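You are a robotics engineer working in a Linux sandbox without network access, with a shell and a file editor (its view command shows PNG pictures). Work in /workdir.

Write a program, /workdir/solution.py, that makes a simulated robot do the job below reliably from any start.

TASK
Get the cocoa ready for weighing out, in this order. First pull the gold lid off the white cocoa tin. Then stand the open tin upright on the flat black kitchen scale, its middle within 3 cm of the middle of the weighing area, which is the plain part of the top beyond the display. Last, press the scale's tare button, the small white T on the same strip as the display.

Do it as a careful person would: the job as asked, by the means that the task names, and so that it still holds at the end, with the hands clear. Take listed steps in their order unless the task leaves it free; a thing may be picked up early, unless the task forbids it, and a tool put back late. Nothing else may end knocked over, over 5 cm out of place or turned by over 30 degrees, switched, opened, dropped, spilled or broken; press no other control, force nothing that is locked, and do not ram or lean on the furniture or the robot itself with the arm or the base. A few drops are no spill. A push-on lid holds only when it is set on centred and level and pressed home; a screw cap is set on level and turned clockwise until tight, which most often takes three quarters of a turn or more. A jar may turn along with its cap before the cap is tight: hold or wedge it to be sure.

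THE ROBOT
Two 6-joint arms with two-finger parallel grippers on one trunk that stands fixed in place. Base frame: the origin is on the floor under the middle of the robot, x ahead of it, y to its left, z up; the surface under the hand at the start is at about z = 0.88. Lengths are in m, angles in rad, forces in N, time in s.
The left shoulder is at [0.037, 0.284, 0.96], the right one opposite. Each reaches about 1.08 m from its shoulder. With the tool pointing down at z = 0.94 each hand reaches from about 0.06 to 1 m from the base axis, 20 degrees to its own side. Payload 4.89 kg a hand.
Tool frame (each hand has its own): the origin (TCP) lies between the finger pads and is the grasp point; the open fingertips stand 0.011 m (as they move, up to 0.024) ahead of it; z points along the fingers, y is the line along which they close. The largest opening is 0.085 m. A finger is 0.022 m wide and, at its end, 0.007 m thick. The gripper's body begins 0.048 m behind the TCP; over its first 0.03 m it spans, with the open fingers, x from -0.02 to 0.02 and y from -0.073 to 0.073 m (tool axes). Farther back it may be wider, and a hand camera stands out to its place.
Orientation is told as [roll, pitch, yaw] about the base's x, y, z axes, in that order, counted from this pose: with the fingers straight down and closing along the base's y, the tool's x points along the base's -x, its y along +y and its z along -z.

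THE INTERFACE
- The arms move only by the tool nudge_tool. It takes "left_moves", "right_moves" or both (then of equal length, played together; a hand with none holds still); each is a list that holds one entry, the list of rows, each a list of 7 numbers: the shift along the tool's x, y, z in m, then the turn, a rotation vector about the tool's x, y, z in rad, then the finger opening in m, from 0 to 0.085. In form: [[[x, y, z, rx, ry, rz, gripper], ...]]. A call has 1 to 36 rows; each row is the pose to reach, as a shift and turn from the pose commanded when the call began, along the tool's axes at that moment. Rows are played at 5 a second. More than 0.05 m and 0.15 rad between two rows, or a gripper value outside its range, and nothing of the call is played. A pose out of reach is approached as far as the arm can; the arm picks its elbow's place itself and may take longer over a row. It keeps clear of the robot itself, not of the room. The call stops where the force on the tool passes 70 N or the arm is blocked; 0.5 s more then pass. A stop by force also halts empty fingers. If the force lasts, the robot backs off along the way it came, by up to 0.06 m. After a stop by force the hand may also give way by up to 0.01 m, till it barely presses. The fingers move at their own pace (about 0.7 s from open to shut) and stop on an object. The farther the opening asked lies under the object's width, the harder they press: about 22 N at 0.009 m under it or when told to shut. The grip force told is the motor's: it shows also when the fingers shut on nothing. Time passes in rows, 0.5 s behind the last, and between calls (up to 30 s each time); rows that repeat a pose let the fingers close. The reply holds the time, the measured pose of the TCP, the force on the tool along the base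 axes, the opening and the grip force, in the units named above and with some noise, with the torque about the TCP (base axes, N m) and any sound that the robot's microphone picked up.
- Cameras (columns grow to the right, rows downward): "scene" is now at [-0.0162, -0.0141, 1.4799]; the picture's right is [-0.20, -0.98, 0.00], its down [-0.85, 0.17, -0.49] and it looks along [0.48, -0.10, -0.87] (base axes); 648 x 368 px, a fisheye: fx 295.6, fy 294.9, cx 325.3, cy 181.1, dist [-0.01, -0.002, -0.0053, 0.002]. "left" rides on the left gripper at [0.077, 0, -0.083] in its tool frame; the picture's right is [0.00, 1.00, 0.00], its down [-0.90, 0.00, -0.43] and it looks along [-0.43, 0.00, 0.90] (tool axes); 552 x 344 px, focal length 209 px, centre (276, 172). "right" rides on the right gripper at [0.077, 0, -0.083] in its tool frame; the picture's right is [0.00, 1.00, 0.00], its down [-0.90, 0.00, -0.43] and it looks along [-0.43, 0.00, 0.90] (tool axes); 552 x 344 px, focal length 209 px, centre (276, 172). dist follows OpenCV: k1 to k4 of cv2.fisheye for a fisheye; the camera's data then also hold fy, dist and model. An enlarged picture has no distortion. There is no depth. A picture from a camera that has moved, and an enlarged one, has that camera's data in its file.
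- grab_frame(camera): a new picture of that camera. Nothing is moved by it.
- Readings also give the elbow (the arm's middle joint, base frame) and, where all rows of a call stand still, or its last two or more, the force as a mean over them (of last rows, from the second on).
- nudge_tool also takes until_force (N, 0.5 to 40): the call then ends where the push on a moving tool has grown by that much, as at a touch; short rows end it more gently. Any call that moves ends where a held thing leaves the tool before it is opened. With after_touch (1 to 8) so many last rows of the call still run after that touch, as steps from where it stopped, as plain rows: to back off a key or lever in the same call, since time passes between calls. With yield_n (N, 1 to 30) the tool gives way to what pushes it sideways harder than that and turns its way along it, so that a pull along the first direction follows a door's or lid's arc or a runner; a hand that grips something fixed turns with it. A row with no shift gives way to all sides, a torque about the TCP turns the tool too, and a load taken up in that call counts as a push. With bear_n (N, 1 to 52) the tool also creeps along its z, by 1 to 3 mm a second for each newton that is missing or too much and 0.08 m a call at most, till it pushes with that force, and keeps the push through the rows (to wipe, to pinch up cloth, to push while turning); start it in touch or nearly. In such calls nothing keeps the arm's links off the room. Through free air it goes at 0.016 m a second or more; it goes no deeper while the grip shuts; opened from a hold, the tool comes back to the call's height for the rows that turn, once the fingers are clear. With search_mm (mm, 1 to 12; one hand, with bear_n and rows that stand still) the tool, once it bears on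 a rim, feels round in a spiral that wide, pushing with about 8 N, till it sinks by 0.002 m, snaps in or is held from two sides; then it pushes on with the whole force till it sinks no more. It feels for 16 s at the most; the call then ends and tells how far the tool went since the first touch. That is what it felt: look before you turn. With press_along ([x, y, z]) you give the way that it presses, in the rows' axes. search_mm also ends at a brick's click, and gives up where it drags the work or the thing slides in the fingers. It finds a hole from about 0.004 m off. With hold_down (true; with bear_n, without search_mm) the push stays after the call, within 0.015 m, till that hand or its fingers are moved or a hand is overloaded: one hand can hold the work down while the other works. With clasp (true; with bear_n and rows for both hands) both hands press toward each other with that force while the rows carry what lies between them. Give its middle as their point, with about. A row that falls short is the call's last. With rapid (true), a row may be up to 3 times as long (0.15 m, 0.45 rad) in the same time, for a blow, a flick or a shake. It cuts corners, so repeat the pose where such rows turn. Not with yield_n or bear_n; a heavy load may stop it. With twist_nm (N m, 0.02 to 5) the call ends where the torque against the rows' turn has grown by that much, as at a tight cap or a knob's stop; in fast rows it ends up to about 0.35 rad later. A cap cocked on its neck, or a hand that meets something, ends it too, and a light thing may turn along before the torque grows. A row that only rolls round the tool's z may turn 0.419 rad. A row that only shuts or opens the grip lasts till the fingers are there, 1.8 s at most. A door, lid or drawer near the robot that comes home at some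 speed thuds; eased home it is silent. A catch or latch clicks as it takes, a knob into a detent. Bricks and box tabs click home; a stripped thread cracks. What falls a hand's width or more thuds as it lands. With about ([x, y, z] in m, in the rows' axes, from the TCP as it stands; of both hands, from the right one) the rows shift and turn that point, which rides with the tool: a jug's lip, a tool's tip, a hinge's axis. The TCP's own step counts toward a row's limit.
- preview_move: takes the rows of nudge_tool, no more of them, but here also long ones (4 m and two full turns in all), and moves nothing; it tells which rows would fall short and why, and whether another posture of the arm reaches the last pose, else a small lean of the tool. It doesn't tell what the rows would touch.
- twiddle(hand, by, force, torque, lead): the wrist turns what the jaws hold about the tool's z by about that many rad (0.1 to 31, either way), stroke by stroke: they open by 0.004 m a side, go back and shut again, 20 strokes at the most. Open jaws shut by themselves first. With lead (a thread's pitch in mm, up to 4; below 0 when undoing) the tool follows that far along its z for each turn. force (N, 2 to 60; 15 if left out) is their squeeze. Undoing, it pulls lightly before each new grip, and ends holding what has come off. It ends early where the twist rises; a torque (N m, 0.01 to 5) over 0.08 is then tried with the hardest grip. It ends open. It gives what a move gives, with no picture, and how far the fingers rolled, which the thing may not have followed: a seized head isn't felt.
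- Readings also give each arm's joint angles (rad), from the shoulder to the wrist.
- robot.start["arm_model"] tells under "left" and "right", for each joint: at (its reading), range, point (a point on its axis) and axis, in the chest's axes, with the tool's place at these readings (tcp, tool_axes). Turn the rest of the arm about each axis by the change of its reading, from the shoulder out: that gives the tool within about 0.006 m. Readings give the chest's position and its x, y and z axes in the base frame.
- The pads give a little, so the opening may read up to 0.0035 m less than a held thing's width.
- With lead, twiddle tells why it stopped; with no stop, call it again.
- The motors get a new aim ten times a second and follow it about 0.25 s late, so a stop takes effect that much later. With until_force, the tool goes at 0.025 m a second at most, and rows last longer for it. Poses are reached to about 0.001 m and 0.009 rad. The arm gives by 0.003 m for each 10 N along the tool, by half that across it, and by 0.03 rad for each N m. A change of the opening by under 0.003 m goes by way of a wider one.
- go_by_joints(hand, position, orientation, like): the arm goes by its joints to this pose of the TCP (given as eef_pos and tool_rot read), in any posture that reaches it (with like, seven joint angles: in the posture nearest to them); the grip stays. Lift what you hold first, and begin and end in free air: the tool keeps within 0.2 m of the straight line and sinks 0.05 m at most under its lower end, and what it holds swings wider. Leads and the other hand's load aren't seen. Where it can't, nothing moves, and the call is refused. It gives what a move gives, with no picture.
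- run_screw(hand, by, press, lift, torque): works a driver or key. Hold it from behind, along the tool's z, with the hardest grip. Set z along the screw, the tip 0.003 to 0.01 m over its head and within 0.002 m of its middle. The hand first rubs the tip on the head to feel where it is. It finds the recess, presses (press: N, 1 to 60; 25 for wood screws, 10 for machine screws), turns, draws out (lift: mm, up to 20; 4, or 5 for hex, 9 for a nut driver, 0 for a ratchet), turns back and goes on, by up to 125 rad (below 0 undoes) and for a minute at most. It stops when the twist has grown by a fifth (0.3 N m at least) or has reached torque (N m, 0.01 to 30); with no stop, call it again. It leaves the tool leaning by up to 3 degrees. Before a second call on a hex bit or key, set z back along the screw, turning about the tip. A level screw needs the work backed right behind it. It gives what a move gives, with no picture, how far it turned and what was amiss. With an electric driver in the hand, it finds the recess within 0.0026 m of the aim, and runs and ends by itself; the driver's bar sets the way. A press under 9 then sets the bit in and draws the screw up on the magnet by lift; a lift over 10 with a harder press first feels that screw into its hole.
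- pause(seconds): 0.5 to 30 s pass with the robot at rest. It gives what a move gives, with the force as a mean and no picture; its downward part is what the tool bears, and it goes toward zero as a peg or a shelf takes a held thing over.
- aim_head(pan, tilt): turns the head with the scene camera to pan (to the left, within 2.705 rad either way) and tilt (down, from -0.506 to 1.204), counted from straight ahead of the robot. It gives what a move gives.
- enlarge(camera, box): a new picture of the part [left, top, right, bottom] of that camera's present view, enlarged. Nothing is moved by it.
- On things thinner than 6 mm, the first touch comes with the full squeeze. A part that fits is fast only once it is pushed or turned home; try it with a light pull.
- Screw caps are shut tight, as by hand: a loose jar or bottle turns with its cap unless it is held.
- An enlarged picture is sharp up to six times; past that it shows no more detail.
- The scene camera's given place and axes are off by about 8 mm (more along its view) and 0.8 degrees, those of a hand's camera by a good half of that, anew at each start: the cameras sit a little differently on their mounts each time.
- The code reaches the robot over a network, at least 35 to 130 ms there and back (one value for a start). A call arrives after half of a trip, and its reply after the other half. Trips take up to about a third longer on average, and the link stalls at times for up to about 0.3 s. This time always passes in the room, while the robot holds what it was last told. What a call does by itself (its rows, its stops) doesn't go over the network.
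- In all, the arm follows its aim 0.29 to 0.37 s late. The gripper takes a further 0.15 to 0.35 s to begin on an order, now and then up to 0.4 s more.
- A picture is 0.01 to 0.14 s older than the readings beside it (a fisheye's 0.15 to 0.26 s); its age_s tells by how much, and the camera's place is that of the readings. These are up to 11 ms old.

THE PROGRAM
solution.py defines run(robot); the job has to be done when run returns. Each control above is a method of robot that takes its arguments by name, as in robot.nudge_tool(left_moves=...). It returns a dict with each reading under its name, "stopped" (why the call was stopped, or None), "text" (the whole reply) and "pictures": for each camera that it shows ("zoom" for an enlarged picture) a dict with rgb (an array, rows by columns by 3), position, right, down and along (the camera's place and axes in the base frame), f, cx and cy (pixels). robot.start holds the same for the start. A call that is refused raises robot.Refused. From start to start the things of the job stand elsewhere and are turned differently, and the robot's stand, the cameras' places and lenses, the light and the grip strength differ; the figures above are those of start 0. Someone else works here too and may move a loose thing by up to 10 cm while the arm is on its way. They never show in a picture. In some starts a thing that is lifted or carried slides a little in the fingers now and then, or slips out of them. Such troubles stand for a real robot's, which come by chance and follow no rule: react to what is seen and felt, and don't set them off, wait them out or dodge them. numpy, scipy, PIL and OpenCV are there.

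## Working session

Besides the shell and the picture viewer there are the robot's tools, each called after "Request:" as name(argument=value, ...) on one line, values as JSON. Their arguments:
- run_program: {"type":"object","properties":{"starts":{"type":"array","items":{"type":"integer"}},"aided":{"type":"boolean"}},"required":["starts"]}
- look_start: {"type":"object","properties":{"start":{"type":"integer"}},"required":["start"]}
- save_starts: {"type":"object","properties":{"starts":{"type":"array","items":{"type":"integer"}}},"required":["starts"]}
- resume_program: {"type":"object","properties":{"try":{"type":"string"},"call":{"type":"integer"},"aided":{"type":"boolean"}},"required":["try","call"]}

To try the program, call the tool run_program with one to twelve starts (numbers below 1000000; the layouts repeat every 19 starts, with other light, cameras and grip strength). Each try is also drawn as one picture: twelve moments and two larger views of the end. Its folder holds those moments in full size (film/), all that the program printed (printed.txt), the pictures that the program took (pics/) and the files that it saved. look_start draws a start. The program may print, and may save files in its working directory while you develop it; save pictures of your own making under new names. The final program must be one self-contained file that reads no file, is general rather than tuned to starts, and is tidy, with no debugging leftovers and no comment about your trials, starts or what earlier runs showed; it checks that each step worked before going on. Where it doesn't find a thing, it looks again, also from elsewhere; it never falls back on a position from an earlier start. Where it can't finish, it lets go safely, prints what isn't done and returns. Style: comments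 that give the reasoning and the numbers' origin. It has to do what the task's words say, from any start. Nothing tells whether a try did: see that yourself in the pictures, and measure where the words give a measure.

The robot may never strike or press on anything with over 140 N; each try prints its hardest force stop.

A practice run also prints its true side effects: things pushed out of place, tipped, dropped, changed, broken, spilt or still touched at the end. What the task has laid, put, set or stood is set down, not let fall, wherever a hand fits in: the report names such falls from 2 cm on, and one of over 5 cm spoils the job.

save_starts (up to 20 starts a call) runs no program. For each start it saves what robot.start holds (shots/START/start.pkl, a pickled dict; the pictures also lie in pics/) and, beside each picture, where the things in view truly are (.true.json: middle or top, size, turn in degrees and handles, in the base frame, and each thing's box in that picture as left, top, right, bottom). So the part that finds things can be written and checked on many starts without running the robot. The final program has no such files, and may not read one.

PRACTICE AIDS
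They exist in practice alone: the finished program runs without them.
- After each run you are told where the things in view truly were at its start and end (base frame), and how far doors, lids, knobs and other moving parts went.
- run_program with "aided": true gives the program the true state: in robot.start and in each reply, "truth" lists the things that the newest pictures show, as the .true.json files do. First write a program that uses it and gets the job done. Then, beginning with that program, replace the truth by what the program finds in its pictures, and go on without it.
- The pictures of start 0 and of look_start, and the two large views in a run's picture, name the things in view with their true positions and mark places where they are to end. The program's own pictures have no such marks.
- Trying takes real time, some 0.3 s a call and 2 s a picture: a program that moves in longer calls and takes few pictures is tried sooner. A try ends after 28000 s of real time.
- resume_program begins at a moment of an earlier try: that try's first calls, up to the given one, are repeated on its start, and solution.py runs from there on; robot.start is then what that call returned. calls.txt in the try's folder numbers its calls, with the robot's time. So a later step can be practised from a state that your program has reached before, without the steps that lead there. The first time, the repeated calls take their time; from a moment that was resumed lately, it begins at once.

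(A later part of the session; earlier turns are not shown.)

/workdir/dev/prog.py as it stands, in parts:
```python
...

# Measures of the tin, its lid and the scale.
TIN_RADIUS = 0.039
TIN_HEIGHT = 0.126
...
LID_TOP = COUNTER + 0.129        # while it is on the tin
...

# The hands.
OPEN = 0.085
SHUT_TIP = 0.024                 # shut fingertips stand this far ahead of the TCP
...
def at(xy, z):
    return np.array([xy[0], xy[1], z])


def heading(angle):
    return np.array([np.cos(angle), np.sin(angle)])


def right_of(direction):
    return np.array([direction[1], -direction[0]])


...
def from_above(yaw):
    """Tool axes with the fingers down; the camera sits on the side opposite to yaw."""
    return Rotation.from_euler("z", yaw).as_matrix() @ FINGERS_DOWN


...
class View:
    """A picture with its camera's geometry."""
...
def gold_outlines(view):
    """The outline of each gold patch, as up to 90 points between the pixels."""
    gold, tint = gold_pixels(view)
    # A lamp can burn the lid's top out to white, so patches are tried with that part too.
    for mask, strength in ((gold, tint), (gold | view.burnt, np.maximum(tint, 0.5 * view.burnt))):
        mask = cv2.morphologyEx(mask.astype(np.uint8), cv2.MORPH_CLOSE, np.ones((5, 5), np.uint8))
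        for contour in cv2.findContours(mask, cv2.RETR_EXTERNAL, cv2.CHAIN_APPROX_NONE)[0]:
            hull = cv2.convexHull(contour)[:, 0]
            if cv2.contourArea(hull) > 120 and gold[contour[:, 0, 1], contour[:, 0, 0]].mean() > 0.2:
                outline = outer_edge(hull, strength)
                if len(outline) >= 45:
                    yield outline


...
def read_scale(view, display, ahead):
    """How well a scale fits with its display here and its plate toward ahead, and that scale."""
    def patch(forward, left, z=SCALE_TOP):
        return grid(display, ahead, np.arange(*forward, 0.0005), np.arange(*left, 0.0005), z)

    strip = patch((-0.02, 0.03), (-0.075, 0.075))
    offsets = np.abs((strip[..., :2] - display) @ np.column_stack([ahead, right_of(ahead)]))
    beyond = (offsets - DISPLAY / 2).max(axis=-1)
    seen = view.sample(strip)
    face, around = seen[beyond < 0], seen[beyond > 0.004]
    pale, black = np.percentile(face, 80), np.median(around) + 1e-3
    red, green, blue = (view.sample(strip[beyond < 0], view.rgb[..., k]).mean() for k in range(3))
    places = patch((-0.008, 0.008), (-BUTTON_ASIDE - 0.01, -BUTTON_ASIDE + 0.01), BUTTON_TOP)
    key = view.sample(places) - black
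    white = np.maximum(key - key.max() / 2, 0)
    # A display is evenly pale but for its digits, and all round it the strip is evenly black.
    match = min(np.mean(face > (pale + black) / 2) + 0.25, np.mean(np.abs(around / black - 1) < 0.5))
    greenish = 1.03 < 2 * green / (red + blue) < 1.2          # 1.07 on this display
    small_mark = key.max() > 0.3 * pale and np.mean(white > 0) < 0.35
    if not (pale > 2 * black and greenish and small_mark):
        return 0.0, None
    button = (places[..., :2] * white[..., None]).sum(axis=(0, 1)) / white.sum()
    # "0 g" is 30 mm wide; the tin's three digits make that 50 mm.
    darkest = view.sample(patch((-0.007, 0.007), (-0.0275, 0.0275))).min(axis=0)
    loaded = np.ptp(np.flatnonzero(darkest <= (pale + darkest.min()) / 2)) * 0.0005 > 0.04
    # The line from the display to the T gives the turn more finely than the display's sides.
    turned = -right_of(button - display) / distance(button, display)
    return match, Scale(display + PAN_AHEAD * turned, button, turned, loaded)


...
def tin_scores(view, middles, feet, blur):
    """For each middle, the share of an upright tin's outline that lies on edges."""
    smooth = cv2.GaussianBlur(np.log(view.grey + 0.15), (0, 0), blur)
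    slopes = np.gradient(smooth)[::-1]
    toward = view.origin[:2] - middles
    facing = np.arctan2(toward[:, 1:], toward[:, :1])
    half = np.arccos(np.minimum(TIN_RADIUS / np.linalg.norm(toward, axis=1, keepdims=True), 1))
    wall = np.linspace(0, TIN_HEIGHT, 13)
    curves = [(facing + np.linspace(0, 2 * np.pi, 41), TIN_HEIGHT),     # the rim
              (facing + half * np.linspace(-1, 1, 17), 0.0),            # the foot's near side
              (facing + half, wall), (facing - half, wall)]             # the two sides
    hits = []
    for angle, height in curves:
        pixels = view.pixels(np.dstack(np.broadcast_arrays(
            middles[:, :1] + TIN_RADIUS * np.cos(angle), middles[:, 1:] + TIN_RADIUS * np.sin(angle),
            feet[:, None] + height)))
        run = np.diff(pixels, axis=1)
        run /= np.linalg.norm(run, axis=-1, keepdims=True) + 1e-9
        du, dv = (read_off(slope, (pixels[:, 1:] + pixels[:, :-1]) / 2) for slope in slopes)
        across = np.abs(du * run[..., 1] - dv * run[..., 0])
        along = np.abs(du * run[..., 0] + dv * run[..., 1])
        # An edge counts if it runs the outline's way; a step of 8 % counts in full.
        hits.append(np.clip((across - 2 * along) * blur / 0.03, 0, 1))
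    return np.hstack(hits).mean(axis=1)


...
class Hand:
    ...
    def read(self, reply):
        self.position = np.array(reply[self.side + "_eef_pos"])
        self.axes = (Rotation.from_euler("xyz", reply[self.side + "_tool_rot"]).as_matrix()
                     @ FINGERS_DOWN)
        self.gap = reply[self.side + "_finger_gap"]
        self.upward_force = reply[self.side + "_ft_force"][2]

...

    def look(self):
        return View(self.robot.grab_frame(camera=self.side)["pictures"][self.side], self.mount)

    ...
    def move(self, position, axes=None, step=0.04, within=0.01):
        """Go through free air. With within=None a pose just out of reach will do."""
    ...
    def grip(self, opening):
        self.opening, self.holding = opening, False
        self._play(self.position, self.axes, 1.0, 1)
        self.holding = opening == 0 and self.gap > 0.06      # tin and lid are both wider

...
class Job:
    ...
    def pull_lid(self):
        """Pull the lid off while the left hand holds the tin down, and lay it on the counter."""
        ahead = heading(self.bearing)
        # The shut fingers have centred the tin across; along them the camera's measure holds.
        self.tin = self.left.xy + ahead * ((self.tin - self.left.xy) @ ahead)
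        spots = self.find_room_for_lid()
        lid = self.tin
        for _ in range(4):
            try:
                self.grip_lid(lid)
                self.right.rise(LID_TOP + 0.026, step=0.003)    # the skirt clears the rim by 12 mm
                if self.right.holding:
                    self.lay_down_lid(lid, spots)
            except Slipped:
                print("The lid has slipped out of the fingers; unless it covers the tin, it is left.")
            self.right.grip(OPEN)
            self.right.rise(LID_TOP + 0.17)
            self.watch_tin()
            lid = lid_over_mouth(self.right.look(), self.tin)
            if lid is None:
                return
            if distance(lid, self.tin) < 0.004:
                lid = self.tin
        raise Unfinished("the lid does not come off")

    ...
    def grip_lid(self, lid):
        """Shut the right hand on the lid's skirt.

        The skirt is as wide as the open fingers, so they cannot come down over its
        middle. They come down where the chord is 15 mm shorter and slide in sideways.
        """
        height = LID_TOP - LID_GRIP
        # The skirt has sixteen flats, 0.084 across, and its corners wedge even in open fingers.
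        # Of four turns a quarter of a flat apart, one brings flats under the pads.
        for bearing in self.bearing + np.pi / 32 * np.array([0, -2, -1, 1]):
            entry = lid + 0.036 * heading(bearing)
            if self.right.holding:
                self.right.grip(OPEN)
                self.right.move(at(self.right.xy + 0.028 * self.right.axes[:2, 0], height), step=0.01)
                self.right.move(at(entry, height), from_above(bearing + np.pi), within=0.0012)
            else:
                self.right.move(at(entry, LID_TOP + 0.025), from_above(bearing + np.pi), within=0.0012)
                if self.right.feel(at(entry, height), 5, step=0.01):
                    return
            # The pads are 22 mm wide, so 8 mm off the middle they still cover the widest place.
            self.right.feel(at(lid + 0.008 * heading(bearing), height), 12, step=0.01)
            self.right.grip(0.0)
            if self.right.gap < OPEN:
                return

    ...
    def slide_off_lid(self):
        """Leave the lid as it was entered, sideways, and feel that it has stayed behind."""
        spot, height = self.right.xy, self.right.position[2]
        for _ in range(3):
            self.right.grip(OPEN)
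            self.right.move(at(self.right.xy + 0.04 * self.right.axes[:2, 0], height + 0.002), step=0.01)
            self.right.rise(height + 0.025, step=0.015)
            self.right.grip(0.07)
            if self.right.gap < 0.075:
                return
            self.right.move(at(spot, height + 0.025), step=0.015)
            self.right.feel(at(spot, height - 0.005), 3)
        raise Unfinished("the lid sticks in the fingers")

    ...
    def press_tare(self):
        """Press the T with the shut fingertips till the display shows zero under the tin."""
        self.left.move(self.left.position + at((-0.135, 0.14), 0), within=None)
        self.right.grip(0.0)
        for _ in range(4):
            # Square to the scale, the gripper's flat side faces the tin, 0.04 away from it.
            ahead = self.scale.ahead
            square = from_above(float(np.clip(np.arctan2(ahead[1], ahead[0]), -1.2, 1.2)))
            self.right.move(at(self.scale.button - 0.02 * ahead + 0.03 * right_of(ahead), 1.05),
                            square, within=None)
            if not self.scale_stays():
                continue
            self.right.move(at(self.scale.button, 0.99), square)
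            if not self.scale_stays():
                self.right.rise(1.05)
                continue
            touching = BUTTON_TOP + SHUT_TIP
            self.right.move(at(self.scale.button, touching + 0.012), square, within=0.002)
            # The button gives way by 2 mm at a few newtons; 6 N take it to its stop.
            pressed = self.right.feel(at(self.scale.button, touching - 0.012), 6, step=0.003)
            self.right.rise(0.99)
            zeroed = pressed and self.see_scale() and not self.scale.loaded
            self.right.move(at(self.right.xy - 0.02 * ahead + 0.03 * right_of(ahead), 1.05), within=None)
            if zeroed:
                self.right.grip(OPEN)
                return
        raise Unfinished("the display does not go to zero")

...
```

```bash
cd /workdir && cp dev/prog.py dev/prog_v_before_tidy.py && python - <<'EOF'
p='/workdir/dev/prog.py'
s=open(p).read()
def rep(a,b):
    global s
    assert s.count(a)==1,(s.count(a),a)
    s=s.replace(a,b)
rep("""            if cv2.contourArea(hull) > 120 and gold[contour[:, 0, 1], contour[:, 0, 0]].mean() > 0.2:
""","""            gold_share = gold[contour[:, 0, 1], contour[:, 0, 0]].mean()
            if cv2.contourArea(hull) > 120 and gold_share > 0.2:
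""")
rep("""    match = min(np.mean(face > (pale + black) / 2) + 0.25, np.mean(np.abs(around / black - 1) < 0.5))
""","""    match = min(np.mean(face > (pale + black) / 2) + 0.25,
                np.mean(np.abs(around / black - 1) < 0.5))
""")
rep("""            middles[:, :1] + TIN_RADIUS * np.cos(angle), middles[:, 1:] + TIN_RADIUS * np.sin(angle),
            feet[:, None] + height)))
""","""            middles[:, :1] + TIN_RADIUS * np.cos(angle),
            middles[:, 1:] + TIN_RADIUS * np.sin(angle),
            feet[:, None] + height)))
""")
rep("""                print("The lid has slipped out of the fingers; unless it covers the tin, it is left.")
""","""                print("The lid has slipped out; unless it covers the tin, it is left where it is.")
""")
rep("""            entry = lid + 0.036 * heading(bearing)
            if self.right.holding:
                self.right.grip(OPEN)
                self.right.move(at(self.right.xy + 0.028 * self.right.axes[:2, 0], height), step=0.01)
                self.right.move(at(entry, height), from_above(bearing + np.pi), within=0.0012)
            else:
                self.right.move(at(entry, LID_TOP + 0.025), from_above(bearing + np.pi), within=0.0012)
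""","""            entry, axes = lid + 0.036 * heading(bearing), from_above(bearing + np.pi)
            if self.right.holding:
                self.right.grip(OPEN)
                self.right.move(at(self.right.sideways(0.028), height), step=0.01)
                self.right.move(at(entry, height), axes, within=0.0012)
            else:
                self.right.move(at(entry, LID_TOP + 0.025), axes, within=0.0012)
""")
rep("""            self.right.move(at(self.right.xy + 0.04 * self.right.axes[:2, 0], height + 0.002), step=0.01)
""","""            self.right.move(at(self.right.sideways(0.04), height + 0.002), step=0.01)
""")
rep("""    def look(self):
        return View(self.robot.grab_frame(camera=self.side)""","""    def sideways(self, length):
        \"\"\"The place this far along the pads, the way that open fingers slide off a thing.\"\"\"
        return self.xy + length * self.axes[:2, 0]

    def look(self):
        return View(self.robot.grab_frame(camera=self.side)""")
rep("""            self.right.move(at(self.scale.button - 0.02 * ahead + 0.03 * right_of(ahead), 1.05),
                            square, within=None)
""","""            off_the_tin = 0.03 * right_of(ahead) - 0.02 * ahead
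            self.right.move(at(self.scale.button + off_the_tin, 1.05), square, within=None)
""")
rep("""            self.right.move(at(self.right.xy - 0.02 * ahead + 0.03 * right_of(ahead), 1.05), within=None)
""","""            self.right.move(at(self.right.xy + off_the_tin, 1.05), within=None)
""")
rep("""# Measures of the tin, its lid and the scale.
""","""# Measured on the tin, its lid and the scale.
""")
rep("""# The hands.
""","""# The first two are from the robot's description; the others say how things are held.
""")
open(p,'w').write(s)
EOF
awk '{ if (length($0) > 100) print FILENAME": "FNR": "length($0) }' dev/prog.py; diff dev/prog_v_before_tidy.py dev/prog.py; cp dev/prog.py solution.py; python -c "import ast;ast.parse(open('/workdir/solution.py').read());print('ok')"; md5sum solution.py dev/prog.py
```

```text
18c18
< # Measures of the tin, its lid and the scale.
---
> # Measured on the tin, its lid and the scale.
34c34
< # The hands.
---
> # The first two are from the robot's description; the others say how things are held.
177c177,178
<             if cv2.contourArea(hull) > 120 and gold[contour[:, 0, 1], contour[:, 0, 0]].mean() > 0.2:
---
>             gold_share = gold[contour[:, 0, 1], contour[:, 0, 0]].mean()
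>             if cv2.contourArea(hull) > 120 and gold_share > 0.2:
290c291,292
<     match = min(np.mean(face > (pale + black) / 2) + 0.25, np.mean(np.abs(around / black - 1) < 0.5))
---
>     match = min(np.mean(face > (pale + black) / 2) + 0.25,
>                 np.mean(np.abs(around / black - 1) < 0.5))
328c330,331
<             middles[:, :1] + TIN_RADIUS * np.cos(angle), middles[:, 1:] + TIN_RADIUS * np.sin(angle),
---
>             middles[:, :1] + TIN_RADIUS * np.cos(angle),
>             middles[:, 1:] + TIN_RADIUS * np.sin(angle),
404a408,411
>     def sideways(self, length):
>         """The place this far along the pads, the way that open fingers slide off a thing."""
>         return self.xy + length * self.axes[:2, 0]
> 
684c691
<                 print("The lid has slipped out of the fingers; unless it covers the tin, it is left.")
---
>                 print("The lid has slipped out; unless it covers the tin, it is left where it is.")
715c722
<             entry = lid + 0.036 * heading(bearing)
---
>             entry, axes = lid + 0.036 * heading(bearing), from_above(bearing + np.pi)
718,719c725,726
<                 self.right.move(at(self.right.xy + 0.028 * self.right.axes[:2, 0], height), step=0.01)
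<                 self.right.move(at(entry, height), from_above(bearing + np.pi), within=0.0012)
---
>                 self.right.move(at(self.right.sideways(0.028), height), step=0.01)
>                 self.right.move(at(entry, height), axes, within=0.0012)
721c728
<                 self.right.move(at(entry, LID_TOP + 0.025), from_above(bearing + np.pi), within=0.0012)
---
>                 self.right.move(at(entry, LID_TOP + 0.025), axes, within=0.0012)
752c759
<             self.right.move(at(self.right.xy + 0.04 * self.right.axes[:2, 0], height + 0.002), step=0.01)
---
>             self.right.move(at(self.right.sideways(0.04), height + 0.002), step=0.01)
832,833c839,840
<             self.right.move(at(self.scale.button - 0.02 * ahead + 0.03 * right_of(ahead), 1.05),
<                             square, within=None)
---
>             off_the_tin = 0.03 * right_of(ahead) - 0.02 * ahead
>             self.right.move(at(self.scale.button + off_the_tin, 1.05), square, within=None)
846c853
<             self.right.move(at(self.right.xy - 0.02 * ahead + 0.03 * right_of(ahead), 1.05), within=None)
---
>             self.right.move(at(self.right.xy + off_the_tin, 1.05), within=None)
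ok
f73f71c490ef13c87a20ca6eda377c16  solution.py
f73f71c490ef13c87a20ca6eda377c16  dev/prog.py
```

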